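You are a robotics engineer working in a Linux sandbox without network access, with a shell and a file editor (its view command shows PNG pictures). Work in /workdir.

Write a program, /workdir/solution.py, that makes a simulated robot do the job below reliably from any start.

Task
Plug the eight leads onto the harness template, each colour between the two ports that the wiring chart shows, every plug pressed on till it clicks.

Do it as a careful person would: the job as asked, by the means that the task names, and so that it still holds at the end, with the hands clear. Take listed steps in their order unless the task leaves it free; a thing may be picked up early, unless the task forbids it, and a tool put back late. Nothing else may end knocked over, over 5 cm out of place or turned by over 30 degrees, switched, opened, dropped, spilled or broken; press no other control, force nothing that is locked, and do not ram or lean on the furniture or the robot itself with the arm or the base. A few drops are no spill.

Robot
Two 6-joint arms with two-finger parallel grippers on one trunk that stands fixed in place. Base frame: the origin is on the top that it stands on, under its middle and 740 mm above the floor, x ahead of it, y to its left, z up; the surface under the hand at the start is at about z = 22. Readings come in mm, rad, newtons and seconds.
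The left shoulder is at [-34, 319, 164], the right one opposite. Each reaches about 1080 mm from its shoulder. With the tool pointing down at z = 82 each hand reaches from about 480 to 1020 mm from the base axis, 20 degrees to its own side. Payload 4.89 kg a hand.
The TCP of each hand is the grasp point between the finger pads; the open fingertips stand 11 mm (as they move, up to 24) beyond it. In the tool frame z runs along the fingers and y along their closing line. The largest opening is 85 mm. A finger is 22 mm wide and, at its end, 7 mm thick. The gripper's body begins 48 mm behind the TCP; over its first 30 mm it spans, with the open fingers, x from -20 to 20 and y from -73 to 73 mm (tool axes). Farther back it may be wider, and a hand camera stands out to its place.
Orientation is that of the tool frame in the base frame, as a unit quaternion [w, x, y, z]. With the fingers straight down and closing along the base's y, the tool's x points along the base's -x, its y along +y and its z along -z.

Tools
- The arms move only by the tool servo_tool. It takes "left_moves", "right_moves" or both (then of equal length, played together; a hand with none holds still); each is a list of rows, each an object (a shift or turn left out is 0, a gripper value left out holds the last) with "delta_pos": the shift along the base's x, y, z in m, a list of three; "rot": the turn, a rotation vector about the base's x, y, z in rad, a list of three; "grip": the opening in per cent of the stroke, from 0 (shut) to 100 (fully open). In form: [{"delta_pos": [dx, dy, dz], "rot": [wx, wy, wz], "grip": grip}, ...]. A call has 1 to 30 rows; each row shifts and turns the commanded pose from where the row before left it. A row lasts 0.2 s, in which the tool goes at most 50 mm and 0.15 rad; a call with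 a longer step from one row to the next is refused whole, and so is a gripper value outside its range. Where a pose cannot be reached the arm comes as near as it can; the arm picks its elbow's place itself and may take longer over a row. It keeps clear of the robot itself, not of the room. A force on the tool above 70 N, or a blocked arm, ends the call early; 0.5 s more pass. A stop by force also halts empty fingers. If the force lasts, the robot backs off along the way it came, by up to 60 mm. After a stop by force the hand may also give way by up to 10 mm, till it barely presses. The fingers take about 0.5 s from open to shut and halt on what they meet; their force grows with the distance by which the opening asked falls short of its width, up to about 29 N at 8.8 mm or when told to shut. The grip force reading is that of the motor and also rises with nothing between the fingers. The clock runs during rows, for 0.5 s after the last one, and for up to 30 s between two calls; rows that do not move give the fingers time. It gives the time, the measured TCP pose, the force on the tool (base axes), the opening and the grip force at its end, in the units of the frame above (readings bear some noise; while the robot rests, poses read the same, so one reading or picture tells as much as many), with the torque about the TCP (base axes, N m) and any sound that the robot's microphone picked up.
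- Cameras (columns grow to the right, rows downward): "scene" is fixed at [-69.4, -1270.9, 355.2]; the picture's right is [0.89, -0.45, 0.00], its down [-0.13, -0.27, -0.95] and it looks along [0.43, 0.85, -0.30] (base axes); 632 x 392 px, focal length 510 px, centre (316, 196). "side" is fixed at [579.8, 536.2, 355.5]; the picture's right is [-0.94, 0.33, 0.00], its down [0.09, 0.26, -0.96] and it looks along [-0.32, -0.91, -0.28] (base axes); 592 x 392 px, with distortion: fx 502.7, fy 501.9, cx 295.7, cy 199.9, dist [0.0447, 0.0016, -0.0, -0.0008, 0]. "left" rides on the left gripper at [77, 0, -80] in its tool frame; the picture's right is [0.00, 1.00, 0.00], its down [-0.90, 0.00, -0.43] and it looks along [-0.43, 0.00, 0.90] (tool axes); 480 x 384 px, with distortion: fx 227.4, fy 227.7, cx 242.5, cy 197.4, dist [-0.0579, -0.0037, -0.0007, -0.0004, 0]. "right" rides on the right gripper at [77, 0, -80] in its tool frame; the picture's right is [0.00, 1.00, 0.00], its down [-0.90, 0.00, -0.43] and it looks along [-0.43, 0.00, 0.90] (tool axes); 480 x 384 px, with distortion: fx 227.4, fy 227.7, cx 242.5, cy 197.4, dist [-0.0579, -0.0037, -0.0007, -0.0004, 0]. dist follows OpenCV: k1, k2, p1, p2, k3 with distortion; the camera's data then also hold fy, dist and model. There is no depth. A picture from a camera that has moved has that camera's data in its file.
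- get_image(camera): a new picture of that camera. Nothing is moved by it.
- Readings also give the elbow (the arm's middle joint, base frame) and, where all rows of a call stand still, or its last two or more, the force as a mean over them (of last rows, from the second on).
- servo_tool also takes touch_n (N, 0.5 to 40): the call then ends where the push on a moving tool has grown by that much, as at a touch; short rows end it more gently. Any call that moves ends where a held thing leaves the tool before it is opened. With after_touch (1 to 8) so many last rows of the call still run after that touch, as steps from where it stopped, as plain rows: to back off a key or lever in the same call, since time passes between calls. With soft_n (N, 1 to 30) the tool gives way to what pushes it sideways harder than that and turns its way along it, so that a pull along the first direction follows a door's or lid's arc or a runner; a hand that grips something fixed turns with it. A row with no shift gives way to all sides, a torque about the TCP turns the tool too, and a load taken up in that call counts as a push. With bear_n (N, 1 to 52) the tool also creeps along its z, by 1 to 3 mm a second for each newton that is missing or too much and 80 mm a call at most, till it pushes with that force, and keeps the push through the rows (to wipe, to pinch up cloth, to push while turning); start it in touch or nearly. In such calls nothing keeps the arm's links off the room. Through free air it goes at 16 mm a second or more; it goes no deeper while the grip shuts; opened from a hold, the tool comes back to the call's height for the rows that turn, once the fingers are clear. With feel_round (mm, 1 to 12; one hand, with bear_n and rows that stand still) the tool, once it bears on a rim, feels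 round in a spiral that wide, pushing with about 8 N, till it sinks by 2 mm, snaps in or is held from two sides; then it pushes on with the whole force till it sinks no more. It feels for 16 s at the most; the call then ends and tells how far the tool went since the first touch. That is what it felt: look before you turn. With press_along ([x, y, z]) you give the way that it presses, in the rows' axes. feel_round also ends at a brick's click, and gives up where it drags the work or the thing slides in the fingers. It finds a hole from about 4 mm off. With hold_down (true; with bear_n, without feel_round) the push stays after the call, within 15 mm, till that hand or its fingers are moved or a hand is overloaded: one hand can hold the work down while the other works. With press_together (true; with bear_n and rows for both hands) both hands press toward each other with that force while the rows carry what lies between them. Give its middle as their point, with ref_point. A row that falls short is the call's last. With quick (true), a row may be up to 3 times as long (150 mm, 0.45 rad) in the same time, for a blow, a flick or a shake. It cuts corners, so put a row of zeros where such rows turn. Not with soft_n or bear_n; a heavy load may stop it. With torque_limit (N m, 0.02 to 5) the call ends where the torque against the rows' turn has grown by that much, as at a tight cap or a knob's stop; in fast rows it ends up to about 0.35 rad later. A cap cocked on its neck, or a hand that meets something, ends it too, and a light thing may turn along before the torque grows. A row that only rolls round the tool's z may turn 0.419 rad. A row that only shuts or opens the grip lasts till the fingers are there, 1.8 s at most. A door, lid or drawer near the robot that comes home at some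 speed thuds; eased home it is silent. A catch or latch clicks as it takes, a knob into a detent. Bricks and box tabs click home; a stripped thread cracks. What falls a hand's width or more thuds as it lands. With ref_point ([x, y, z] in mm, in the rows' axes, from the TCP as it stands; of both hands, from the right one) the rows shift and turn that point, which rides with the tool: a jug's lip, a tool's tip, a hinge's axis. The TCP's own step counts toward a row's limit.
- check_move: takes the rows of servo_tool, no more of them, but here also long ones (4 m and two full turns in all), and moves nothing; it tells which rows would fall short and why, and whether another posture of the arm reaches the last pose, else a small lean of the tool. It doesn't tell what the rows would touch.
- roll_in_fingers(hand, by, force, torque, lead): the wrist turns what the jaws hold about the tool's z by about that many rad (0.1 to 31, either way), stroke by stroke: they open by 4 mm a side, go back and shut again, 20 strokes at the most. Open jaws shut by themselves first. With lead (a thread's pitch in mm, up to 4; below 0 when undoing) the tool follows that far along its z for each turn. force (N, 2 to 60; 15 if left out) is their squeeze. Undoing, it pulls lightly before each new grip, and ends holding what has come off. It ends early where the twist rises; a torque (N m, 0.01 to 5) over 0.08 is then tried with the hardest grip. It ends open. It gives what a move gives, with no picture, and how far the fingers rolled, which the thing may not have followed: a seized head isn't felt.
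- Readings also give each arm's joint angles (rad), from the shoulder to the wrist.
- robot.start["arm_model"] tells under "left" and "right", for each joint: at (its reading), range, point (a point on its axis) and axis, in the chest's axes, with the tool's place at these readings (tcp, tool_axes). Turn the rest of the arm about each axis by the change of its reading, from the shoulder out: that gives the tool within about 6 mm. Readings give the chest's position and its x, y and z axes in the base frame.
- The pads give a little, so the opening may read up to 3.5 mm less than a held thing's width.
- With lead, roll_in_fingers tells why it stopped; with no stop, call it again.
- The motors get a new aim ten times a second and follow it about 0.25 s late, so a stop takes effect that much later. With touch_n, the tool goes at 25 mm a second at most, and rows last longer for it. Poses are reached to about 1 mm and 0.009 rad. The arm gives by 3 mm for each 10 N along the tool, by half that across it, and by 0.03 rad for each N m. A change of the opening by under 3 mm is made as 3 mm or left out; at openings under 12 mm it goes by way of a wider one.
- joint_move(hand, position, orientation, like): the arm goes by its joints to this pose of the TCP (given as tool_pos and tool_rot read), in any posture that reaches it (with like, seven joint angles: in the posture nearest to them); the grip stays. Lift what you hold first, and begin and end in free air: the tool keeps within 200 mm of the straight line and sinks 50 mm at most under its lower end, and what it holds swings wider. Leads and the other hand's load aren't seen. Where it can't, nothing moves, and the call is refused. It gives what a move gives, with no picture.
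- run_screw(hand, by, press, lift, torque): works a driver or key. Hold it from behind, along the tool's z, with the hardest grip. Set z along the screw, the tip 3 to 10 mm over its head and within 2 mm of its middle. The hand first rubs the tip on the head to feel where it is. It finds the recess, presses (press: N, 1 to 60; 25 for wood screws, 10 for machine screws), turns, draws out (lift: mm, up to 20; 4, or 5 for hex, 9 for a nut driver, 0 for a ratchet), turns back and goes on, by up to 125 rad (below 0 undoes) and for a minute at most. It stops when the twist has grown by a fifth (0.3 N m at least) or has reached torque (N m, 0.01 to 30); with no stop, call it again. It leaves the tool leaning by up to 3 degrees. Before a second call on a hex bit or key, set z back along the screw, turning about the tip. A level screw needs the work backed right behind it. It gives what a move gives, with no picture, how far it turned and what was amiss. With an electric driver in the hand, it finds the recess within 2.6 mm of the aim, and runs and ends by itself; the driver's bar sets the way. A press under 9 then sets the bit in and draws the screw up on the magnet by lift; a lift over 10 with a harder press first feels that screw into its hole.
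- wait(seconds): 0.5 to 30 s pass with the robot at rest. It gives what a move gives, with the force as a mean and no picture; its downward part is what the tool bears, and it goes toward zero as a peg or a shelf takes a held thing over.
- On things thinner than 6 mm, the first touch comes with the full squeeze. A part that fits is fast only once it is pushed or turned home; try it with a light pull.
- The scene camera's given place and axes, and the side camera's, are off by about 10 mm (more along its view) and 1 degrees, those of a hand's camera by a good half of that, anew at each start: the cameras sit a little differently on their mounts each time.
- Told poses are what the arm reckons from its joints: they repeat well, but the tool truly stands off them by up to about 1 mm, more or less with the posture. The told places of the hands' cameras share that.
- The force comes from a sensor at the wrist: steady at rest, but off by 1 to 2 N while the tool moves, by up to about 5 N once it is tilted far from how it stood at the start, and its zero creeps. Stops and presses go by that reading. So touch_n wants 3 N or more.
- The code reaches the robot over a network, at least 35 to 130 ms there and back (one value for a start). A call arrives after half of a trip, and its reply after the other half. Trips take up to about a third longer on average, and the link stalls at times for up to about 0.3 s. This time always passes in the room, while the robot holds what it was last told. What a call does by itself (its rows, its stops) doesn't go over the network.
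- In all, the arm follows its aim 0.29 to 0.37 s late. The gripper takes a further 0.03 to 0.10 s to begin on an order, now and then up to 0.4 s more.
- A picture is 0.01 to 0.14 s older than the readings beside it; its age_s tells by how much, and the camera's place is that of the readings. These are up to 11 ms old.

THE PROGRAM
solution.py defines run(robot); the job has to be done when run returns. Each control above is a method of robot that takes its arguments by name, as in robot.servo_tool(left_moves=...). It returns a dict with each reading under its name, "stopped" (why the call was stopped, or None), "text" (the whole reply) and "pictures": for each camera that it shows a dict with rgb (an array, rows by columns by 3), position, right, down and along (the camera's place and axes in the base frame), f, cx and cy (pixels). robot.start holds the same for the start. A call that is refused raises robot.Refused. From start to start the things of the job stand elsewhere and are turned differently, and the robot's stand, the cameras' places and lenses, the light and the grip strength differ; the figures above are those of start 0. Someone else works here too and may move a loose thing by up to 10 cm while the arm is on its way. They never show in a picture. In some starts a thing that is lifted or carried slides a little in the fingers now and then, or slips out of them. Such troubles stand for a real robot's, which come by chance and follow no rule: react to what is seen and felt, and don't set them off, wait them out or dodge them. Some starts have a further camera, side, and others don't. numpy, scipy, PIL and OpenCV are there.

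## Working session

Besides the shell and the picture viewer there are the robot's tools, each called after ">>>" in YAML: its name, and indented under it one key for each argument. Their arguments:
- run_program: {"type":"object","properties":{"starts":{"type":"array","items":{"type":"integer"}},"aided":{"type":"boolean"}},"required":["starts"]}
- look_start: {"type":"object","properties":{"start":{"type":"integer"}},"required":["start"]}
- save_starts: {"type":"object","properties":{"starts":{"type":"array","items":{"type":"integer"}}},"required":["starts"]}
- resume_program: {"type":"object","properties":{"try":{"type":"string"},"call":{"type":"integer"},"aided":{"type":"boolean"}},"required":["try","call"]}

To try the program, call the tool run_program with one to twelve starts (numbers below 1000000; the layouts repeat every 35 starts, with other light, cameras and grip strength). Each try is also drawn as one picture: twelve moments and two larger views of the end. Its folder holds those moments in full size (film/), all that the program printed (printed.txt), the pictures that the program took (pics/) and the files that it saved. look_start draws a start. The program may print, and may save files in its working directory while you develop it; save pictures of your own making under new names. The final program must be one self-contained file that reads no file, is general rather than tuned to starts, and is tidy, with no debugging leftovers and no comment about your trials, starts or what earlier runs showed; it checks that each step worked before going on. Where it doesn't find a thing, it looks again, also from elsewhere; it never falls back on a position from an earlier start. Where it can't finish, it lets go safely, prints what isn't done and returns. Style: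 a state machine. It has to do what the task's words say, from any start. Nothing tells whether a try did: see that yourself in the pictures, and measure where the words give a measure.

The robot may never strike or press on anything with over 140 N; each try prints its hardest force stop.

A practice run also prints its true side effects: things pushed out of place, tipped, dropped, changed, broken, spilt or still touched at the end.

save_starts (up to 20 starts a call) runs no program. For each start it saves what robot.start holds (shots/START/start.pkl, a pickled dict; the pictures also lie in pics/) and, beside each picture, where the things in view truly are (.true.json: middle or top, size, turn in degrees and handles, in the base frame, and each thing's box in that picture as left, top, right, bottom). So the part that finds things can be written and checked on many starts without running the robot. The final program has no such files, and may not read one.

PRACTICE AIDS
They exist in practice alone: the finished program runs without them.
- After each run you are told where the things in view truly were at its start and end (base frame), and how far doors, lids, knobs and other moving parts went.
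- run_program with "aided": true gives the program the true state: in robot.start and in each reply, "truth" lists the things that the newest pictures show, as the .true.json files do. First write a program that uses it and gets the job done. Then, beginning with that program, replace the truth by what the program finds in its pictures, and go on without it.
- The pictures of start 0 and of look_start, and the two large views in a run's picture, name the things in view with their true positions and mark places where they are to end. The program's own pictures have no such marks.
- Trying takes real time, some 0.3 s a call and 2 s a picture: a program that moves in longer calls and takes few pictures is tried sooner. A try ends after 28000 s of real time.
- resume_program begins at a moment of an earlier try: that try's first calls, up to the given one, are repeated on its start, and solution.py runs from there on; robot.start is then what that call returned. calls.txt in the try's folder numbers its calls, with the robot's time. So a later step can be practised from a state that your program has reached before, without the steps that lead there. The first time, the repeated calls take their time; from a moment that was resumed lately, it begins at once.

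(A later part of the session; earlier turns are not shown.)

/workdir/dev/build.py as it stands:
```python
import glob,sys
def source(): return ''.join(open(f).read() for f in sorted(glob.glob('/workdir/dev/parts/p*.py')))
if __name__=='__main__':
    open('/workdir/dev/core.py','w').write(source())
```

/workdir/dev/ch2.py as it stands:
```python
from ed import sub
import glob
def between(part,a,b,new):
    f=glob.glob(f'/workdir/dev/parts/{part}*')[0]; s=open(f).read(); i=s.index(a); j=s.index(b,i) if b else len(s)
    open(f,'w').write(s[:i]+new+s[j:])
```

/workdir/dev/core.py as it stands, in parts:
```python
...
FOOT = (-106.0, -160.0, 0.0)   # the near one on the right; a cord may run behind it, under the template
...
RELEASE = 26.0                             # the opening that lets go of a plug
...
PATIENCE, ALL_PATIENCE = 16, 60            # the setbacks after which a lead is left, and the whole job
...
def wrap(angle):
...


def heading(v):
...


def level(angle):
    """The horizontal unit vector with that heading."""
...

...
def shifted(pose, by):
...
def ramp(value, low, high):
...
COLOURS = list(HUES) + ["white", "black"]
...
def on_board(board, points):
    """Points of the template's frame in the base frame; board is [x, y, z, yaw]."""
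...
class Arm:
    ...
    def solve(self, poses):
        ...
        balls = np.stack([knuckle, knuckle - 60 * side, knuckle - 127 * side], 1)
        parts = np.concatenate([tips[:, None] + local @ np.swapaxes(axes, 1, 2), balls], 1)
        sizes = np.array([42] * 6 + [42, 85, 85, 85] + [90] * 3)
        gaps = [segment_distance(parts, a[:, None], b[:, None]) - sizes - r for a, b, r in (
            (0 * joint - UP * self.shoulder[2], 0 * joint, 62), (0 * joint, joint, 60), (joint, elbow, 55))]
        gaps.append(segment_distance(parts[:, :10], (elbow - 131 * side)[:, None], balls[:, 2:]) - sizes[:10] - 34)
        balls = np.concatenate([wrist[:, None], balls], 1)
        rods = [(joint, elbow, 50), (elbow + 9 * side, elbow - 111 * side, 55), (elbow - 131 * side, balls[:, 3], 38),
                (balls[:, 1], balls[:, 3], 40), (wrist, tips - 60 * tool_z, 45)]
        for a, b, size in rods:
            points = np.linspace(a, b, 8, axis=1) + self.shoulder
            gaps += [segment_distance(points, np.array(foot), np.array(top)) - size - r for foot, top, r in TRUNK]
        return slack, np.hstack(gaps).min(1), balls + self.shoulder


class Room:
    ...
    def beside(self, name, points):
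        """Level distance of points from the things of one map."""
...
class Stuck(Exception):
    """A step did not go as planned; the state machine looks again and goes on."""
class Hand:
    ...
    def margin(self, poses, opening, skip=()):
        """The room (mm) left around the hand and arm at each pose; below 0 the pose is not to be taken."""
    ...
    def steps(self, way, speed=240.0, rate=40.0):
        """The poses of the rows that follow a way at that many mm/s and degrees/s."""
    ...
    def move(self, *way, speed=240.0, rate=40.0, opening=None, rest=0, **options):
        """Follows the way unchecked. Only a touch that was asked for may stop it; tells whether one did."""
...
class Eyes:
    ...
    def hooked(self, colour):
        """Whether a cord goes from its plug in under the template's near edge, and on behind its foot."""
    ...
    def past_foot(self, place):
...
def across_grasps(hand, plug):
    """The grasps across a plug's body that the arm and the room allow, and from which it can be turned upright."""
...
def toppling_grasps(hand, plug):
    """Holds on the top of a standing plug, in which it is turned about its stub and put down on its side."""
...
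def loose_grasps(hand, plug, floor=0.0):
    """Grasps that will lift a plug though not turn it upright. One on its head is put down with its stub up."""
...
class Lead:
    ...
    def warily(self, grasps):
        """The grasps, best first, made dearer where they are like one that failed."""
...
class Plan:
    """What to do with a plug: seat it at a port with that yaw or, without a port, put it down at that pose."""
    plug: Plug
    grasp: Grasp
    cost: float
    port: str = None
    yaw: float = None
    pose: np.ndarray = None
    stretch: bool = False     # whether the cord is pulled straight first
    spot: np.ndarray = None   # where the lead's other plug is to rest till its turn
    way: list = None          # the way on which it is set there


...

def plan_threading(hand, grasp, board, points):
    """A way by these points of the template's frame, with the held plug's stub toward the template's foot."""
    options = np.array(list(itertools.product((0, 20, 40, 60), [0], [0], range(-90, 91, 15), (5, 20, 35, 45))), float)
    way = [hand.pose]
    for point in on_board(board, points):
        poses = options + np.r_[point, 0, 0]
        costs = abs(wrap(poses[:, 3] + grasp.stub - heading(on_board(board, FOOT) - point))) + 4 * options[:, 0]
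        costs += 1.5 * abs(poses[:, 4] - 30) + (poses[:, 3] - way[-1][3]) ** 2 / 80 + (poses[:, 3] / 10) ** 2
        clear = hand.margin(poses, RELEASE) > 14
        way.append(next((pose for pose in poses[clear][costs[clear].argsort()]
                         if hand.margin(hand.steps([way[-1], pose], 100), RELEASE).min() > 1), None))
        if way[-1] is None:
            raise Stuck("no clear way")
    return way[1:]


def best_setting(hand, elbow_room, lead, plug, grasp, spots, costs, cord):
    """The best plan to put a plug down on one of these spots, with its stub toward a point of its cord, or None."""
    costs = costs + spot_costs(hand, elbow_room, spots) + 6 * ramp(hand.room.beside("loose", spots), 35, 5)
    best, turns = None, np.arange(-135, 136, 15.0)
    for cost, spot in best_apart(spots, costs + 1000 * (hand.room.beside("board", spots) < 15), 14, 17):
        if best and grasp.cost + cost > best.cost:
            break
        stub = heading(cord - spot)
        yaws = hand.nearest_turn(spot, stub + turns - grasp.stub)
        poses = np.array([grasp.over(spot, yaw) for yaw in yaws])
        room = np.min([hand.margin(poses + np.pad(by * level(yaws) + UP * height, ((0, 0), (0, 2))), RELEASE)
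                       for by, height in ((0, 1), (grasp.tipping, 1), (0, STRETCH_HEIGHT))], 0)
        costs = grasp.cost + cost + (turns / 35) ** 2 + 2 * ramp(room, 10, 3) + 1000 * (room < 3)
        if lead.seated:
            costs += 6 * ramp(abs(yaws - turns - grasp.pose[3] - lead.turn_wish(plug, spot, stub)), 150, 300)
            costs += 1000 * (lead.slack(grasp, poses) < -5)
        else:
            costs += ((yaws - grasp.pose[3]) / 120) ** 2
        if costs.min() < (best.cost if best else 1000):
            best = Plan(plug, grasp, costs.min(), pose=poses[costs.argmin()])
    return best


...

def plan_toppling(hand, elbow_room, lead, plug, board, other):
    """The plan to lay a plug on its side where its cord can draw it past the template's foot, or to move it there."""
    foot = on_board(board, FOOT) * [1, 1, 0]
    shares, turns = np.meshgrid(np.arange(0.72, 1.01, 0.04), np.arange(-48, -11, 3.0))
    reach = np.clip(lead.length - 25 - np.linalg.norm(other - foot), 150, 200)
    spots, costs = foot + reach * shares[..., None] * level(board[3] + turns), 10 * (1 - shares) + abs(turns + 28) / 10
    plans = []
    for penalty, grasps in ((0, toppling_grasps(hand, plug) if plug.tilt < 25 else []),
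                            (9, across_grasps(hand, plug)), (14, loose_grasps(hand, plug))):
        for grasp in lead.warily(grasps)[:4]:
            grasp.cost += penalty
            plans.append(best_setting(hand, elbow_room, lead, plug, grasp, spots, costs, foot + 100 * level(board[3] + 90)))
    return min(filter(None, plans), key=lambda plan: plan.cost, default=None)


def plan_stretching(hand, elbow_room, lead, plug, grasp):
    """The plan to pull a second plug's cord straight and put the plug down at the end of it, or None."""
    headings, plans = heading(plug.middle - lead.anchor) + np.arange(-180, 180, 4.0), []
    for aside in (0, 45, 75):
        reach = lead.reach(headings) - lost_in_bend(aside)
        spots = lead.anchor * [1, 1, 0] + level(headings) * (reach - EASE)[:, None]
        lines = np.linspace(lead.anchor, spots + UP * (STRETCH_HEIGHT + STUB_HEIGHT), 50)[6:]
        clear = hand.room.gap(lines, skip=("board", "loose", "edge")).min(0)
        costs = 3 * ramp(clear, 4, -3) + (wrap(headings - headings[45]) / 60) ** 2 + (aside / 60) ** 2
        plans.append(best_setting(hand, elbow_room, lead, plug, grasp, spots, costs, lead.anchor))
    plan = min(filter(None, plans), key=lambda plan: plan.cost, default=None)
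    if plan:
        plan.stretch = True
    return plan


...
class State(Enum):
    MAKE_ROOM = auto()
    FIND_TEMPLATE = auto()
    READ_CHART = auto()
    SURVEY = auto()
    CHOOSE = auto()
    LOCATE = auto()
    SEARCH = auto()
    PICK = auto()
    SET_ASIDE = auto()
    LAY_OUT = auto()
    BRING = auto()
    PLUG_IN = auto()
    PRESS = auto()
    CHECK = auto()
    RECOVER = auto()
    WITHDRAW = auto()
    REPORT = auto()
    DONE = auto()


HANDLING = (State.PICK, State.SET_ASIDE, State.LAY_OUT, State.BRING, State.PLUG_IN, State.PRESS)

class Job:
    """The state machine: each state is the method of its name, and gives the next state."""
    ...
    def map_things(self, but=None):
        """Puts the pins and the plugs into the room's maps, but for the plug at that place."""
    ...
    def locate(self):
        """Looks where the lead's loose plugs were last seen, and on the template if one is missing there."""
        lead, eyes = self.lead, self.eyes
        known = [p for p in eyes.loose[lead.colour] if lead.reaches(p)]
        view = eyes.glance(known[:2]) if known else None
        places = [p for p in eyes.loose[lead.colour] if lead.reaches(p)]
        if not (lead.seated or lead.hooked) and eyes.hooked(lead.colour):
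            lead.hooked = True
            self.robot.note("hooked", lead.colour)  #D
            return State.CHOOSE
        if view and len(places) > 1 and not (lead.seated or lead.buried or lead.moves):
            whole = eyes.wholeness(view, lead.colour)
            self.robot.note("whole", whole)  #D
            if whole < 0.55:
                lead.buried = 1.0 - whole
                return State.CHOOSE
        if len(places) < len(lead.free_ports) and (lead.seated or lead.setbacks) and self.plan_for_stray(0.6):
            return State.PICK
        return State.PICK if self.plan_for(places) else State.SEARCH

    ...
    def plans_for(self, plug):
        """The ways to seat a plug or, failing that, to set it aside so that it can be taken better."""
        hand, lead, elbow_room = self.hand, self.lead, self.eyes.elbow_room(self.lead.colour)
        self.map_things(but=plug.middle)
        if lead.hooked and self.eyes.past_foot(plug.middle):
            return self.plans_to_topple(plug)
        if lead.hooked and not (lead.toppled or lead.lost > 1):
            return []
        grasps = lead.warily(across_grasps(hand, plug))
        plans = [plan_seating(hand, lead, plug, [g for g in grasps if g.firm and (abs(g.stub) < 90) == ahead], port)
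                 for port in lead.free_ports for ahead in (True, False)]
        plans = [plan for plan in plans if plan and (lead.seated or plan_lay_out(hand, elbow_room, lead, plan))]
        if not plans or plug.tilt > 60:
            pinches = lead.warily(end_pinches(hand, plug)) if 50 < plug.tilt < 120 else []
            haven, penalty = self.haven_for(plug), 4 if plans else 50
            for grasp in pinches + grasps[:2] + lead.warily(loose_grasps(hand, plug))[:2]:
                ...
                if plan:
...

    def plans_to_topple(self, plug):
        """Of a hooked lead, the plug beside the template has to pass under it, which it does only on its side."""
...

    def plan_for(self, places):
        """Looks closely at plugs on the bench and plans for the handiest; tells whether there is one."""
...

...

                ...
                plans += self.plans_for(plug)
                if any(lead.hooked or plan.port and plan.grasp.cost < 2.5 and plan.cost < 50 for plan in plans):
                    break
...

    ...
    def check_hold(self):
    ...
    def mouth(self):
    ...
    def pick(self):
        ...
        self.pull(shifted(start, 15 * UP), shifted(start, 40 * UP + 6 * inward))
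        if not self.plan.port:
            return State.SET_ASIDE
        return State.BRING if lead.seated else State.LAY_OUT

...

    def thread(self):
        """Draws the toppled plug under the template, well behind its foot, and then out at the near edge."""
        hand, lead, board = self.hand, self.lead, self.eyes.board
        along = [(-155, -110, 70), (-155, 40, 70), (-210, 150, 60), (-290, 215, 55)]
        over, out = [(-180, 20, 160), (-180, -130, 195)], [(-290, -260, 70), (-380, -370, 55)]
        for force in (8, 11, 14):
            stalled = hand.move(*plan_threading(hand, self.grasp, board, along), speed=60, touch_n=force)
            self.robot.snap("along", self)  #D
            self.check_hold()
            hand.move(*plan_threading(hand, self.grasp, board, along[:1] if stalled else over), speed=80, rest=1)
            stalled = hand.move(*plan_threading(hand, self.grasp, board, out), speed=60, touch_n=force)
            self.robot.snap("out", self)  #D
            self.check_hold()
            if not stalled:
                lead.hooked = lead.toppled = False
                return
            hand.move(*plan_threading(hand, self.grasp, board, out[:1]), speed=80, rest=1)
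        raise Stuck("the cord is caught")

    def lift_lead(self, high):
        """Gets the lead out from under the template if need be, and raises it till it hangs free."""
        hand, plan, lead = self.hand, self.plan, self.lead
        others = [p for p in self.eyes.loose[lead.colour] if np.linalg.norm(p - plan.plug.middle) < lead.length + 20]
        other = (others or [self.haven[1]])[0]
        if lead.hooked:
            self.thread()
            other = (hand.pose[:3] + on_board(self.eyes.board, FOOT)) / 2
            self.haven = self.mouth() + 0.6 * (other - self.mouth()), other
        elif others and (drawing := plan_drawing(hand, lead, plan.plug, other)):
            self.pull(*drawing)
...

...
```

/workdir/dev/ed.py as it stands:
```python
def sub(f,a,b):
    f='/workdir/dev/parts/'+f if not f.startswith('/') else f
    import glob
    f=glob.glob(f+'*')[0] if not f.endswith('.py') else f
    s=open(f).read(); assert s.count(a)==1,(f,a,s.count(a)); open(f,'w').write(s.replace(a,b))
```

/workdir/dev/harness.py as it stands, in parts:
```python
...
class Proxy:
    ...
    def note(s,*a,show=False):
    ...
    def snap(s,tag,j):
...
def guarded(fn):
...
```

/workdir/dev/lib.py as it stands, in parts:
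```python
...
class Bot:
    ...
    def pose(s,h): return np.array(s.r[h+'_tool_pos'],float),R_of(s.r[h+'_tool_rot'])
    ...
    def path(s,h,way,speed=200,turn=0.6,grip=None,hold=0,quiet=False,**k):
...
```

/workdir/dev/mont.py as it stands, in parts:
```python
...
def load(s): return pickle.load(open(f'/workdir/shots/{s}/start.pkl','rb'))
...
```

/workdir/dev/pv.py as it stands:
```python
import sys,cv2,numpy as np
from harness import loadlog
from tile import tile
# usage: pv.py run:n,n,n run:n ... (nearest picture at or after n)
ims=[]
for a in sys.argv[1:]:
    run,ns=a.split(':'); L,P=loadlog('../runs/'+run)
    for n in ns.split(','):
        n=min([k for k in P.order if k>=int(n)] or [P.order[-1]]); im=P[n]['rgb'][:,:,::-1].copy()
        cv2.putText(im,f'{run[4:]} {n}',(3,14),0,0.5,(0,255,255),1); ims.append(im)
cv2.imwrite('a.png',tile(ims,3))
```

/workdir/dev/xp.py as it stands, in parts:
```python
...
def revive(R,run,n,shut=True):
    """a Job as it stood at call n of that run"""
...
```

View /workdir/dev/a.png

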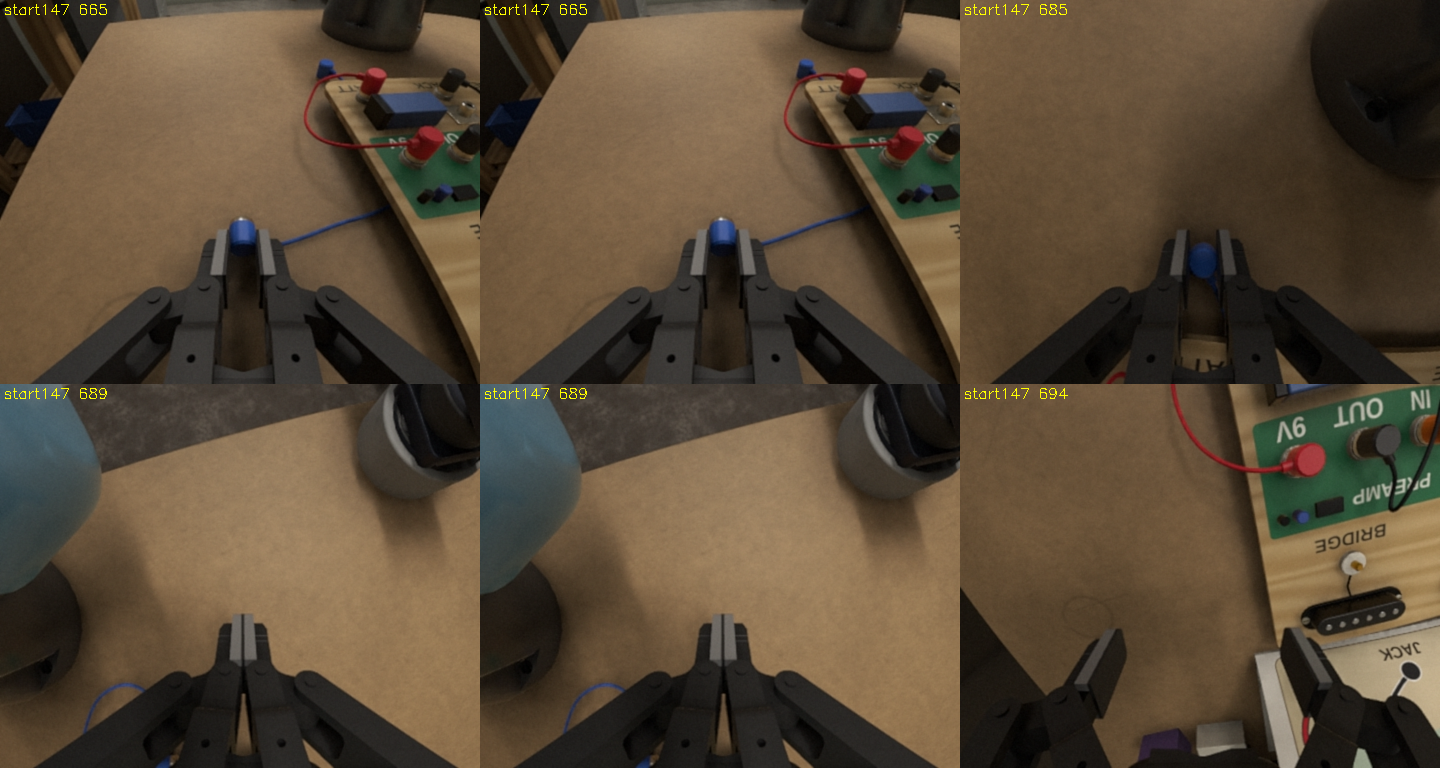

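```bash
cd /workdir/dev; python tr.py 034_149:765:860 034_147:697:745 | grep '^#\|^--' | cut -c1-200; python pv.py 034_start149:790,794,798,802,806,813 034_start147:700,702,704
```

```text
-- 034_149:765:860
# stray blue 0.4 [ 297.4 -542. 38.3]
# exam blue [ 281.6 -646.8 11. ] [ 281.6 -647.5 8.9] t92 top-6 stub83/22 m0.8 [(211, 92), (358, 92), (391, 90)]
# exam blue [ 281.6 -647.6 11. ] [ 281.8 -647.4 8.7] t90 top-6 stub84/20 m0.8 [(219, 90), (374, 93), (418, 1)]
# exam blue [ 229.2 -410.9 11. ] [ 229. -411.6 8.5] t91 top-177 stub94/21 m0.5 [(893, 91), (905, 90), (923, 90)]
# plan blue grasp [ 220. -412.1 6.2 -176.5 -20. ] op 36.0 beta -20.0 stub 270.3 cost 9.4 aside [ 175. -590.4 5.9 -187.5 -20. ] 87.9
# !! PICK blue the cord is caught
# setting [ 175. -590.4 5.9 -187.5 -20. ] False lean 0.0 from (array([ 229. , -411.6, 8.5]), array([ 201., -457., 0.]))
# !! SET_ASIDE blue the cord is caught
# exam blue [ 219.3 -409.2 12. ] [ 229.7 -409.6 8.2] t92 top179 stub89/-11 m0.5 [(746, 92), (860, 91), (923, 91)]
# plan blue grasp [ 220.7 -409.5 6.2 -0.7 20. ] op 36.0 beta 20.0 stub 89.6 cost 9.7 aside [ 176.4 -586.3 6.3 -21.6 20. ] 88.4
# !! PICK blue the cord is caught
# setting [ 176.4 -586.3 6.3 -21.6 20. ] False lean 0.0 from (array([ 229.7, -409.6, 8.2]), array([ 201. , -455.5, 0. ]))
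# !! SET_ASIDE blue no clear way
# exam blue [244.9 79.5 11. ] none
# exam blue [ 221. -407.6 12. ] [ 229.5 -410.1 8.5] t92 top180 stub90/-4 m0.6 [(665, 92), (750, 90), (807, 107)]
# plan blue grasp [ 220.5 -410. 6.2 -180.2 -20. ] op 36.0 beta -20.0 stub 269.8 cost 21.3 aside [ 176.1 -586.7 6. -201.9 -20. ] 100.0
# !! PICK blue the cord is caught
# setting [ 176.1 -586.7 6. -201.9 -20. ] False lean 0.0 from (array([ 229.5, -410.1, 8.5]), array([ 201. , -455.5, 0. ]))
# !! SET_ASIDE blue the cord is caught
-- 034_147:697:745
# exam blue [ 390.1 -671.6 9.1] none
# exam blue [ 105.2 -192.5 12. ] none
# exam blue [ 231.6 -309.1 11. ] [ 233.4 -306.8 9.2] t91 top-87 stub-177/-18 m0.7 [(365, 91), (518, 91), (526, 91)]
# exam blue [ 232.5 -310. 11. ] [ 233.2 -306.6 8.9] t91 top-87 stub-178/-15 m0.7 [(338, 91), (445, 1), (446, 92)]
# exam blue [246. 176. 11.] none
# exam blue [244.5 117.5 11. ] none
# !! SEARCH blue no plug of that colour can be got at
```

View /workdir/dev/a.png

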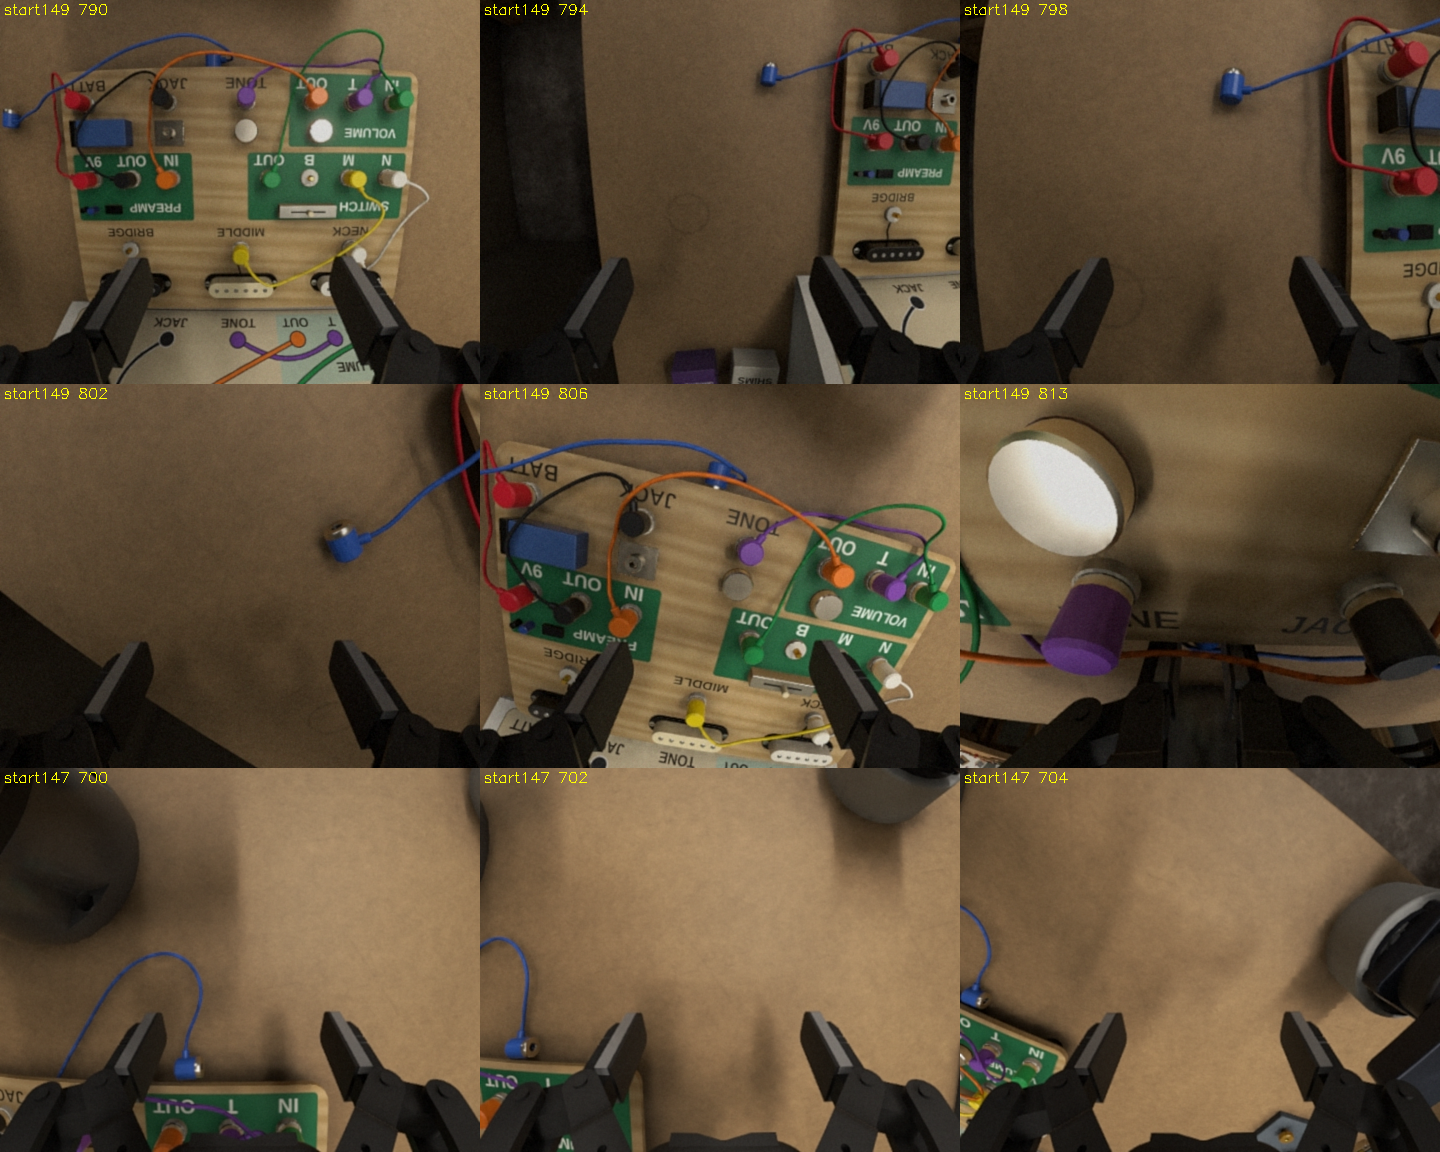

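```bash
cd /workdir/dev; grep -E "^(745|747|755|757|758) " ../runs/034_start149/trace.txt | cut -c1-420; python tr.py 034_140:345:364 034_146:420:434 034_154:146:160 | cut -c1-190; grep -h "passed its limit" ../runs/034*/trace.txt | cut -c1-600
```

```text
745 1515.6 18 {'touch_n': 11} [86.6, -172.6, 99.6] F [-0.8, -1.5, -0.1] M [0.15, -0.12, -0.06] op 16.1 32.8  
747 1519.2 14  [181.5, -326.2, 183.6] F [-0.7, -1.6, 0.2] M [0.21, -0.11, -0.09] op 16.1 32.8  
755 1560.5 17 {'touch_n': 14} [87.2, -173.8, 100.1] F [-0.8, -1.3, 0.2] M [0.14, -0.13, -0.05] op 16.1 33.0  
757 1563.3 14  [153.0, -279.6, 157.8] F [-1.4, -1.6, -0.6] M [0.19, -0.14, -0.08] op 16.1 33.0  
758 1565.2 15  [172.3, -338.5, 182.1] F [-1.3, -1.5, -0.4] M [0.18, -0.14, -0.08] op 16.1 33.1  
-- 034_140:345:364
# exam green [443.1 -42.6 11. ] [442.8 -42.6 12.4] t1 top8 stub-108/0 m0.9 [(100, 1), (237, 89), (320, 90)]
# plan green grasp [442.7 -42.6 4.9 31.9 0.9] op 36.0 beta 0.0 stub -155.7 cost 2.5 port switch out yaw -178.6 astray -12.0 cost 2.6 spot None
346 8 [442.8, -41.8, 64.8] F [-0.1, 0.0, 0.0] op 36.9 0.2
347 8 {'touch_n': 6} [442.9, -42.8, 28.5] F [-0.3, 0.2, 0.5] op 36.4 0.1
348 1 [442.8, -42.8, 28.4] F [-0.3, 0.2, 0.5] op 16.1 40.2
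350 2 {'touch_n': 7} [440.4, -48.1, 68.3] F [-0.5, 0.3, -0.4] op 16.1 40.2
351 4 {'touch_n': 7} [427.0, -92.4, 98.9] F [0.0, 0.4, 0.4] op 16.1 39.7
352 5 {'touch_n': 7} [410.7, -147.3, 174.6] F [-0.1, 0.6, -0.3] op 16.1 39.7
353 4 {'touch_n': 7} [397.7, -191.4, 194.6] F [-0.7, 0.6, -0.2] op 16.1 40.0
354 5 {'touch_n': 7} [381.4, -246.1, 207.5] F [-0.4, 0.4, -0.4] op 16.1 39.9
355 5 {'touch_n': 7} [364.4, -300.3, 195.0] F [-0.1, 0.6, -0.3] op 16.1 39.9
356 4 {'touch_n': 7} [352.5, -344.6, 161.3] F [-0.3, 0.3, 0.1] op 16.1 39.8
357 3 {'touch_n': 7} [349.0, -355.8, 91.3] F [-0.4, 0.2, 0.0] op 16.1 40.0
358 3 [349.0, -355.8, 91.4] F [-0.4, 0.1, 0.0] op 16.1 39.8
360 5 {'touch_n': 5} [349.2, -354.7, 67.6] F [-0.4, 0.4, 0.1] op 16.1 39.5
361 3 {'bear_n': 32.0, 'feel_round': 4, } [341.9, -350.5, 54.3] F [-1.4, 0.3, 9.1] op 16.1 39.9 stopped in row 3 : passed its limit at 70 N ['the right tool went since th
# felt [ 8.4 -4.4 -1.4] 0
363 5 [342.3, -350.8, 74.1] F [-0.1, 0.1, -0.4] op 16.1 40.0
364 3 {'touch_n': 5} [352.6, -356.3, 67.8] F [-1.2, 0.7, -0.3] op 16.1 39.7
-- 034_146:420:434
420 1 [428.7, -385.0, 75.6] F [-8.0, -0.4, 40.8] op 0.0 34.9
421 1 [428.8, -384.6, 75.6] F [-7.0, -1.4, 45.8] op 0.0 35.1
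422 1 [429.3, -384.5, 75.6] F [-8.4, 0.4, 49.0] op 0.0 34.9
# pressed [-8.4 0.4 49. ] [ 429.7 -384.5 51.3] 0
423 5 [427.0, -383.9, 105.5] F [0.0, 0.3, -0.4] op 0.0 35.3
424 13 [426.8, -384.3, 85.6] F [-0.0, 0.0, 0.1] op 0.0 35.3
425 8 {'touch_n': 5} [427.3, -384.6, 72.5] F [-1.0, -0.6, 1.7] op 0.0 35.3 stopped in row 8 : TOUCH
# top 1.4
426 2 [427.4, -384.6, 72.5] F [-2.0, 0.3, 6.4] op 0.0 35.5
427 2 [427.5, -384.6, 72.4] F [-2.9, 0.6, 9.4] op 0.0 35.8
428 2 [427.6, -384.6, 72.4] F [-4.8, 0.7, 15.1] op 0.0 35.8
429 2 [427.7, -384.6, 72.3] F [-6.4, 1.2, 20.5] op 0.0 35.0
430 2 [427.8, -384.6, 72.3] F [-7.9, 1.5, 26.4] op 0.0 35.6
431 2 [431.9, -384.9, 69.9] F [-1.4, -1.2, 19.2] op 0.0 35.7
432 2 [430.3, -385.1, 70.7] F [-2.7, -0.2, 1.6] op 0.0 35.2 stopped in row 2 : passed its limit at 70 N
# pressed [-2.7 -0.2 1.6] [ 430.4 -385.2 46.4] 0
433 4 [430.9, -385.0, 104.5] F [0.2, -0.6, -0.1] op 0.0 35.6
# !! PRESS yellow the plug did not click
-- 034_154:146:160
146 2 {'touch_n': 7} [483.5, -631.3, 69.3] F [-0.1, 0.3, 0.0] op 16.0 28.9
147 6 {'touch_n': 7} [495.1, -666.6, 68.8] F [-0.5, 0.0, 0.2] op 16.0 29.0
# layout 8 drawn
149 8 {'touch_n': 7} [494.5, -666.3, 405.7] F [-0.4, 0.0, -0.4] op 16.0 29.2
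150 28 [428.1, -83.5, 406.1] F [-0.1, 0.1, 0.0] op 16.0 29.2
151 12 [428.3, -83.2, 328.1] F [0.1, 0.3, -0.0] op 16.0 29.1
152 8 {'touch_n': 7} [300.3, -318.5, 184.1] F [0.1, 0.1, -0.1] op 16.0 29.2
153 15 [302.1, -313.0, 91.7] F [0.0, -0.4, 0.1] op 16.0 28.6
155 5 {'touch_n': 5} [303.2, -313.1, 67.4] F [0.2, -0.9, 0.5] op 16.0 28.8
156 3 {'bear_n': 32.0, 'feel_round': 4, } [301.3, -313.2, 64.4] F [-0.7, -0.5, 3.1] op 16.0 28.8 stopped in row 3 : passed its limit at 70 N
# felt [-1.9 -0.2 8.9] 0
158 3 [303.7, -312.7, 73.3] F [-0.1, 0.0, 0.2] op 16.0 28.9
159 2 {'touch_n': 5} [303.0, -313.8, 67.9] F [-0.1, 0.0, 0.1] op 16.0 28.6
160 3 {'bear_n': 32.0, 'feel_round': 4, } [300.6, -312.8, 57.0] F [-1.3, 0.0, 11.3] op 16.0 28.3 stopped in row 3 : it sank and bears again, or is held from two sides ['t
# felt [-2.4 -0.2 1.5] 1
361 705.5 3 {'bear_n': 32.0, 'feel_round': 4, 'press_along': [0, 0, -1]} [341.9, -350.5, 54.3] F [-1.48, 0.31, 9.1] M [-0.1, -0.01, 0.0] op 16.1 39.9 stopped in row 3 (right hand): the force on the tool passed its limit at 70 N (the readings are from after the stop) ['the right tool went since the first touch: [-6.6, 4.4, -9.3]', 'stops so far: 1, the hardest at 70 N']
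432 810.4 2  [430.3, -385.1, 70.7] F [-2.7, -0.2, 1.6] M [-0.02, 0.06, -0.03] op 0.0 35.2 stopped in row 2 (right hand): the force on the tool passed its limit at 70 N (the readings are from after the stop) ['stops so far: 1, the hardest at 70 N']
156 317.7 3 {'bear_n': 32.0, 'feel_round': 4, 'press_along': [0, 0, -1]} [301.3, -313.2, 64.4] F [-0.72, -0.54, 3.11] M [-0.02, 0.27, 0.0] op 16.0 28.8 stopped in row 3 (right hand): the force on the tool passed its limit at 70 N (the readings are from after the stop) ['stops so far: 1, the hardest at 70 N']
```

```bash
cd /workdir/dev; cp -r parts parts_034; cat k14.py; cat xp.py | head -60; python - <<'E'
from ch2 import *
between('p6','def plan_threading','def best_setting','''def way_round(hand, board, points):
    """A way by these points of the template's frame, as far as it is clear.

    The fingers close along the cord's pull, which would else draw the plug out from between them.
    """
    options = np.array(list(itertools.product((0, 20, 40, 60), [0], (0, 25), range(-90, 91, 15), (5, 20, 35, 45))), float)
    way, source = [hand.pose], on_board(board, np.add(FOOT, (-15, 50, 0)))
    for point in on_board(board, points):
        poses = options + np.r_[point, 0, 0]
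        costs = abs(abs(wrap(poses[:, 3] - heading(source - point))) - 90) + 4 * options[:, 0] + 2 * options[:, 2]
        costs += 1.5 * abs(poses[:, 4] - 30) + (poses[:, 3] - way[-1][3]) ** 2 / 80 + (poses[:, 3] / 10) ** 2
        clear = hand.margin(poses, RELEASE) > 14
        way += itertools.islice((pose for pose in poses[clear][costs[clear].argsort()]
                                 if hand.margin(hand.steps([way[-1], pose], 100), RELEASE).min() > 1), 1)
    if len(way) <= max(len(points) - 1, 1):
        raise Stuck("no clear way")
    return way[1:]


''')
between('p6','def plan_toppling','def plan_stretching','''def plan_near_foot(hand, elbow_room, lead, plug, families, foot, spots, costs):
    """The best plan to put a hooked lead's plug on one of these spots, by families of (penalty, grasps), or None."""
    plans = []
    for penalty, grasps in families:
        for grasp in lead.warily(grasps)[:4]:
            grasp.cost += penalty
            plans.append(best_setting(hand, elbow_room, lead, plug, grasp, spots, costs, foot))
    return min(filter(None, plans), key=lambda plan: plan.cost, default=None)


def plan_toppling(hand, elbow_room, lead, plug, board, other):
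    """The plan to lay a plug on its side where its cord can draw it past the template's foot, or to move it there."""
    foot = on_board(board, FOOT) * [1, 1, 0]
    shares, turns = np.meshgrid(np.arange(0.72, 1.01, 0.04), np.arange(-48, -11, 3.0))
    reach = np.clip(lead.length - 25 - np.linalg.norm(other - foot), 150, 200)
    spots, costs = foot + reach * shares[..., None] * level(board[3] + turns), 10 * (1 - shares) + abs(turns + 28) / 10
    families = [(0, toppling_grasps(hand, plug) if plug.tilt < 25 else []), (9, across_grasps(hand, plug)),
                (14, loose_grasps(hand, plug))]
    return plan_near_foot(hand, elbow_room, lead, plug, families, foot + 100 * level(board[3] + 90), spots, costs)


def plan_threading(hand, elbow_room, lead, plug, board):
    """The plan to draw the lead's other plug under the template by this one, and put it down off the corner."""
    foot = on_board(board, FOOT) * [1, 1, 0]
    radii, turns = np.meshgrid(np.arange(110, 191, 10.0), np.arange(-165, -107, 4.0))
    families = [(0, [grasp for grasp in across_grasps(hand, plug) if grasp.cover > 7]), (6, loose_grasps(hand, plug))]
    plan = plan_near_foot(hand, elbow_room, lead, plug, families, foot, foot + radii[..., None] * level(board[3] + turns), 0 * radii)
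    if plan:
        plan.thread = True
        plan.cost += 30 * (not lead.toppled) + 10 * ramp(hand.room.beside("board", plug.middle), 25, 10)
    return plan


''')
sub('p6','''    stretch: bool = False     # whether the cord is pulled straight first
''','''    stretch: bool = False     # whether the cord is pulled straight first
    thread: bool = False      # whether the lead's other plug is drawn through under the template first
''')
sub('p7','''        if lead.hooked and self.eyes.past_foot(plug.middle):
            return self.plans_to_topple(plug)
        if lead.hooked and not (lead.toppled or lead.lost > 1):
            return []
''','''        if lead.hooked:
            return list(filter(None, [self.plan_to_unhook(plug, elbow_room)]))
''')
between('p7','    def plans_to_topple','    def plan_for(self','''    def plan_to_unhook(self, plug, elbow_room):
        """Of a hooked lead, the plug beside the template has to pass under it, which it does only on its side."""
        lead, eyes = self.lead, self.eyes
        if not eyes.past_foot(plug.middle):
            return plan_threading(self.hand, elbow_room, lead, plug, eyes.board)
        lead.toppled = 70 < plug.tilt < 110 and self.room.beside("board", plug.middle) > 25
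        other = min(eyes.loose[lead.colour], key=eyes.past_foot)
        return None if lead.toppled else plan_toppling(self.hand, elbow_room, lead, plug, eyes.board, other)

''')
sub('p7','if any(lead.hooked or plan.port and plan.grasp.cost < 2.5 and plan.cost < 50 for plan in plans):','if any(plan.cost < 25 if lead.hooked else plan.port and plan.grasp.cost < 2.5 and plan.cost < 50 for plan in plans):')
sub('p7','if not (lead.seated or lead.hooked) and eyes.hooked(lead.colour):','if not (lead.seated or lead.hooked or lead.toppled) and eyes.hooked(lead.colour):')
sub('p7','''        if not self.plan.port:
            return State.SET_ASIDE
''','''        if not self.plan.port:
            return State.THREAD if self.plan.thread else State.SET_ASIDE
''')
sub('p7','    SET_ASIDE = auto()\n','    THREAD = auto()\n    SET_ASIDE = auto()\n')
sub('p7','HANDLING = (State.PICK, State.SET_ASIDE,','HANDLING = (State.PICK, State.THREAD, State.SET_ASIDE,')
between('p7','    def thread(self):','    def lift_lead','''    def thread(self):
        """Draws the toppled plug under the template, well behind its foot, and then out at the near edge."""
        hand, lead, board = self.hand, self.lead, self.eyes.board
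        along = [(-155, -110, 70), (-155, 40, 70), (-205, 150, 45), (-255, 250, 25), (-275, 330, 25)]
        over, out = [(-170, 20, 160), (-170, -130, 195)], [(-290, -260, 45), (-390, -380, 25)]
        for force in (10, 13, 16):
            hand.move(*way_round(hand, board, along[:1]), speed=80, rest=1)
            stalled = hand.move(*way_round(hand, board, along[1:]), speed=20, touch_n=force)
            self.robot.snap("along", self)  #D
            self.check_hold()
            early = stalled and (hand.pose[:3] - board[:3]) @ level(board[3] + 90) < 150
            hand.move(*way_round(hand, board, along[:1] if early else over), speed=80, rest=1)
            hand.move(*way_round(hand, board, [(-210, -200, 70 if early else 130)]), speed=80, rest=1)
            stalled = hand.move(*way_round(hand, board, out), speed=20, touch_n=force)
            self.robot.snap("out", self)  #D
            self.check_hold()
            if not stalled:
                lead.hooked, lead.toppled = False, True
                self.eyes.loose[lead.colour] = []
                return State.SET_ASIDE
            hand.move(*way_round(hand, board, [(-210, -200, 70)]), speed=80, rest=1)
        raise Stuck("the cord is caught")

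''')
sub('p7','''        if lead.hooked:
            self.thread()
            other = (hand.pose[:3] + on_board(self.eyes.board, FOOT)) / 2
            self.haven = self.mouth() + 0.6 * (other - self.mouth()), other
        elif others and (drawing''','''        if others and (drawing''')
E
python build.py
```

```text
from k9 import *
import time
for r in sys.argv[1:]:
    s=int(r.split('start')[1]); L,P=loadlog('../runs/'+r)
    class R: start=pickle.load(open(f'../shots/{s%35}/start.pkl','rb'))
    H=Hand(R); E=Eyes(H); E.board,H.mount,E.balance=[e for e in L if e[0]=='cal'][0][2]
    sv=[e for e in L if e[0]=='survey'][0]; E.chart=sv[2][4]; b=level(E.board[3]); b0=[e for e in L if e[0]=='board'][0]
    H.room.put_board(E.board); H.room.planes=[chart_solid(E.chart),[(-b,-b@E.chart-CHART_DEPTH)]]
    H.room.put('clutter',50.,sv[2][3]); E.scan([View(P[n],H.mount) for n in P.order if b0[1]<n<=sv[1]])
    out=[c for c in COLOURS if E.hooked(c)]; print(r,out)
    if out or s in (74,78):
      for stub in (20,-160):
        g=Grasp(np.zeros(5),30,np.zeros(3),20,stub,0); H.pose=np.r_[160,-585,50,-10,35]; t=time.time()
        for pts in ([(-155, -110, 70), (-155, 40, 70), (-210, 150, 60), (-290, 215, 55)],[(-180, 20, 160), (-180, -130, 195)], [(-290, -260, 70), (-380, -370, 55)]):
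            try: w=plan_threading(H,g,E.board,pts); H.pose=w[-1]; print('  ',*w)
            except Stuck: print('stuck')
        print(time.time()-t)
import os; os.environ['OMP_NUM_THREADS']=os.environ['OPENBLAS_NUM_THREADS']='1'
import sys; sys.path.insert(0,'/workdir/dev')
import numpy as np, pickle, core, harness, re
from core import *
WIRING=dict(red=('battery','preamp 9v'),black=('jack','preamp out'),orange=('preamp in','volume out'),purple=('tone','volume t'),green=('switch out','volume in'),blue=('bridge','switch b'),yellow=('middle','switch m'),white=('neck','switch n'))
def revive(R,run,n,shut=True):
    """a Job as it stood at call n of that run"""
    d='/workdir/runs/'+run.replace('_','_start'); L=pickle.load(open(d+'/log.pkl','rb')); s=int(run.split('_')[1])
    R.start=dict(R.start); st=pickle.load(open(f'/workdir/shots/{s%35}/start.pkl','rb'))
    for k in ('arm_model','chest position'): R.start.setdefault(k,st[k])
    J=Job(R); H,E=J.hand,J.eyes
    E.board,H.mount,E.balance=[e for e in L if e[0]=='cal'][0][2]
    E.bench,E.bare,loose,clutter,E.chart=[e for e in L if e[0]=='survey'][0][2]
    H.room.put_board(E.board); H.room.put('clutter',50.,clutter); b=level(E.board[3]); H.room.planes=[chart_solid(E.chart),[(-b,-b@E.chart-CHART_DEPTH)]]
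    H.room.put('edge',-100.,H.room.grid[...,1]<-850); E.wiring=WIRING
    J.leads=[Lead(c,{m:on_board(E.board,[*PORTS[m],4]) for m in ms}) for c,ms in WIRING.items()]; by={l.colour:l for l in J.leads}
    k=0; last=None
    for l in open(d+'/trace.txt'):
        if l[0].isdigit(): k=int(l.split()[0])
        if k>n: break
        if l.startswith('# plan') and ' port ' in l: last=float(re.search(r'yaw (\S+)',l)[1])+float(re.search(r'stub (\S+)',l)[1])
        if l.startswith('# options'): c,sd=re.match(r'(\w+)([+-]1)',l.split()[2]).groups(); by[c].side=int(sd)
        if l.startswith('# seated'): w=l.split(); by[w[2]].seated[' '.join(w[3:])]=last
    E.loose={c:([] if by[c].seated else list(p)) for c,p in loose.items()}
    pl=[e for e in L if e[0]=='plan' and e[1]<=n][-1][2]; J.lead=by[pl[0]]; J.plan=pl[3]; J.resume=State.CHOOSE
    if shut: H.opening=0.0
    J.map_things(); return J
```

```bash
cd /workdir/dev; python - <<'E'
from ch2 import *
between('p7','            early = stalled and','            stalled = hand.move(*way_round(hand, board, out)','''            hand.move(*way_round(hand, board, (along[:1] if stalled else over) + corner), speed=80, rest=1)
''')
sub('p7',"over, out = [(-170, 20, 160), (-170, -130, 195)], [(-290, -260, 45), (-390, -380, 25)]","over, corner = [(-175, 20, 160), (-175, -130, 180)], [(-215, -190, 100)]\n        out = [(-290, -260, 45), (-390, -380, 25)]")
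sub('p7',"way_round(hand, board, [(-210, -200, 70)])","way_round(hand, board, corner)")
E
python build.py; cat > k15.py <<'E'
from xp import *
import time
for run in sys.argv[1:]:
    class R: pass
    R.start=pickle.load(open(f'../shots/{int(run[4:])%35}/start.pkl','rb')); R.note=lambda *a:None
    J=revive(R,run,620); H=J.hand; b=J.eyes.board; J.eyes.loose={c:[] for c in COLOURS}; J.map_things(); H.pose=np.r_[160,-585,50,10,25]; t=time.time(); print(run,b)
    along = [(-155, -110, 70), (-155, 40, 70), (-205, 150, 45), (-255, 250, 25), (-275, 330, 25)]
    over, corner = [(-175, 20, 160), (-175, -130, 180)], [(-215, -190, 100)]
    out = [(-290, -260, 45), (-390, -380, 25)]
    for pts in (along[:1],along[1:],over+corner,out,corner,along[:1],along[1:3],along[:1]+corner):
        try: w=way_round(H,b,pts); H.pose=w[-1]; print('  ',len(pts),*[p.round() for p in w])
        except Stuck: print('stuck')
    print(time.time()-t)
E
python k15.py 034_147 034_149 034_154 034_157
```

```text
034_147 [ 370.9 -386.2   22.9    0.1]
   1 [ 216. -496.   93.   30.   35.]
   4 [ 216. -346.   93.   15.   35.] [ 166. -236.   68.   15.   35.] [ 116. -136.   48.   15.   35.] [ 95. -57.  48.  15.  35.]
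   3 [ 196. -366.  183.   15.   35.] [ 196. -516.  203.  -15.   35.] [ 156. -576.  123.  -30.   35.]
   2 [  81. -647.   68.  -45.   35.] [ -19. -767.   73.  -45.   35.]
   1 [ 156. -576.  123.  -45.   35.]
   1 [ 216. -496.   93.  -45.   35.]
   2 [ 216. -346.   93.    0.   35.] [ 166. -236.   68.   15.   35.]
   2 [ 216. -496.   93.   30.   35.] [ 156. -576.  123.    0.   35.]
0.37033987045288086
034_149 [ 369.2 -384.9   22.3    0.1]
   1 [ 214. -495.   92.   30.   35.]
   4 [ 214. -345.   92.   15.   35.] [ 164. -235.   67.   15.   35.] [ 114. -135.   47.   15.   35.] [ 94. -55.  47.  15.  35.]
   3 [ 194. -365.  182.   15.   35.] [ 194. -515.  202.  -15.   35.] [ 154. -575.  122.  -30.   35.]
   2 [  80. -645.   67.  -45.   35.] [ -20. -765.   72.  -45.   35.]
   1 [ 154. -575.  122.  -45.   35.]
   1 [ 214. -495.   92.  -45.   35.]
   2 [ 214. -345.   92.    0.   35.] [ 164. -235.   67.   15.   35.]
   2 [ 214. -495.   92.   30.   35.] [ 154. -575.  122.    0.   35.]
0.3373093605041504
034_154 [ 322.8 -385.4   22.7   -0.2]
   1 [ 167. -495.   93.  -15.   35.]
   4 [ 188. -345.   93.   15.   35.] [ 118. -235.   68.   15.   35.] [  68. -135.   48.   15.   35.] [ 49. -55.  48.  15.  35.]
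   3 [ 168. -365.  208.   15.   45.] [ 147. -515.  228.  -15.   35.] [ 107. -575.  123.  -30.   35.]
   2 [  32. -645.   68.  -45.   35.] [ -68. -764.   73.  -45.   35.]
   1 [ 107. -575.  123.  -45.   35.]
   1 [ 167. -495.   93.  -30.   35.]
   2 [ 188. -345.   93.    0.   45.] [ 118. -235.   68.   15.   35.]
   2 [ 187. -495.   93.   30.   45.] [ 107. -575.  123.    0.   35.]
0.4272918701171875
034_157 [ 320.7 -386.9   22.2   -0.1]
   1 [ 166. -497.   92.  -15.   35.]
   4 [ 186. -347.   92.    0.   45.] [ 116. -237.   67.   15.   35.] [  66. -137.   47.   15.   35.] [ 46. -57.  47.  15.  35.]
   3 [ 166. -367.  207.   30.   45.] [ 146. -517.  227.    0.   35.] [ 105. -577.  122.  -15.   35.]
   2 [  30. -647.   67.  -30.   35.] [ -70. -766.   72.  -45.   35.]
   1 [ 105. -577.  122.  -45.   35.]
   1 [ 166. -497.   92.  -30.   35.]
   2 [ 186. -347.   92.    0.   45.] [ 116. -237.   67.   15.   35.]
   2 [ 206. -497.   92.   30.   45.] [ 105. -577.  122.    0.   35.]
0.5280022621154785
```

```bash
cd /workdir/dev; python - <<'E'
from ch2 import *
sub('p7',"(-390, -380, 25)]","(-350, -400, 25)]")
sub('p4',"(wrist, tips - 60 * tool_z, 45)]","(wrist, tips, 45)]")
E
python build.py; python k15.py 034_157 | head -5; cat > x12.py <<'E'
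import os; os.environ['OMP_NUM_THREADS']=os.environ['OPENBLAS_NUM_THREADS']='1'
import sys; sys.path.insert(0,'/workdir/dev')
import core, harness
from core import *
harness.LIMIT=1100
S=int(os.getcwd().split('start')[1]); TEAR=280<=S<315
class J(Job):
    def survey(self):
        r=Job.survey(self)
        for l in self.leads: l.setbacks=99 if l.colour!='blue' else PATIENCE-5
        return r
    def plan_to_unhook(self,plug,er):
        if TEAR:
            self.lead.toppled=True
            if self.eyes.past_foot(plug.middle): return None
        return Job.plan_to_unhook(self,plug,er)
    def thread(self):
        if not TEAR: return Job.thread(self)
        h,b=self.hand,self.eyes.board
        h.move(*way_round(h,b,[(-155,-110,70)]),speed=80,rest=1)
        h.move(*way_round(h,b,[(-155, 40, 70), (-205, 150, 45), (-255, 250, 25)]),speed=20,touch_n=5)
        for k in range(40):
            h.move(shifted(h.pose,2.5*level(110.)),speed=12,rest=0)
            if k%8==0: self.robot.snap('tear',self)
            if h.width<8 or np.linalg.norm(h.force)>55: break
        self.robot.snap('tear',self)
        return State.REPORT
    def lay_out(self):
        self.lift_lead(self.plan.way[0]); self.robot.note('free'); return State.REPORT
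    def withdraw(self): return State.REPORT
run=harness.guarded(lambda R:J(R).run())
E
cp x12.py ../solution.py
```

```text
034_157 [ 320.7 -386.9   22.2   -0.1]
   1 [ 166. -497.   92.  -15.   35.]
   4 [ 186. -347.   92.    0.   45.] [ 116. -237.   67.   15.   35.] [  66. -137.   47.   15.   35.] [ 86. -57.  47.  15.  35.]
   3 [ 166. -367.  207.   30.   45.] [ 146. -517.  227.    0.   35.] [ 105. -577.  122.  -15.   35.]
   2 [  30. -647.   67.  -30.   35.] [ -70. -766.   72.  -45.   35.]
```

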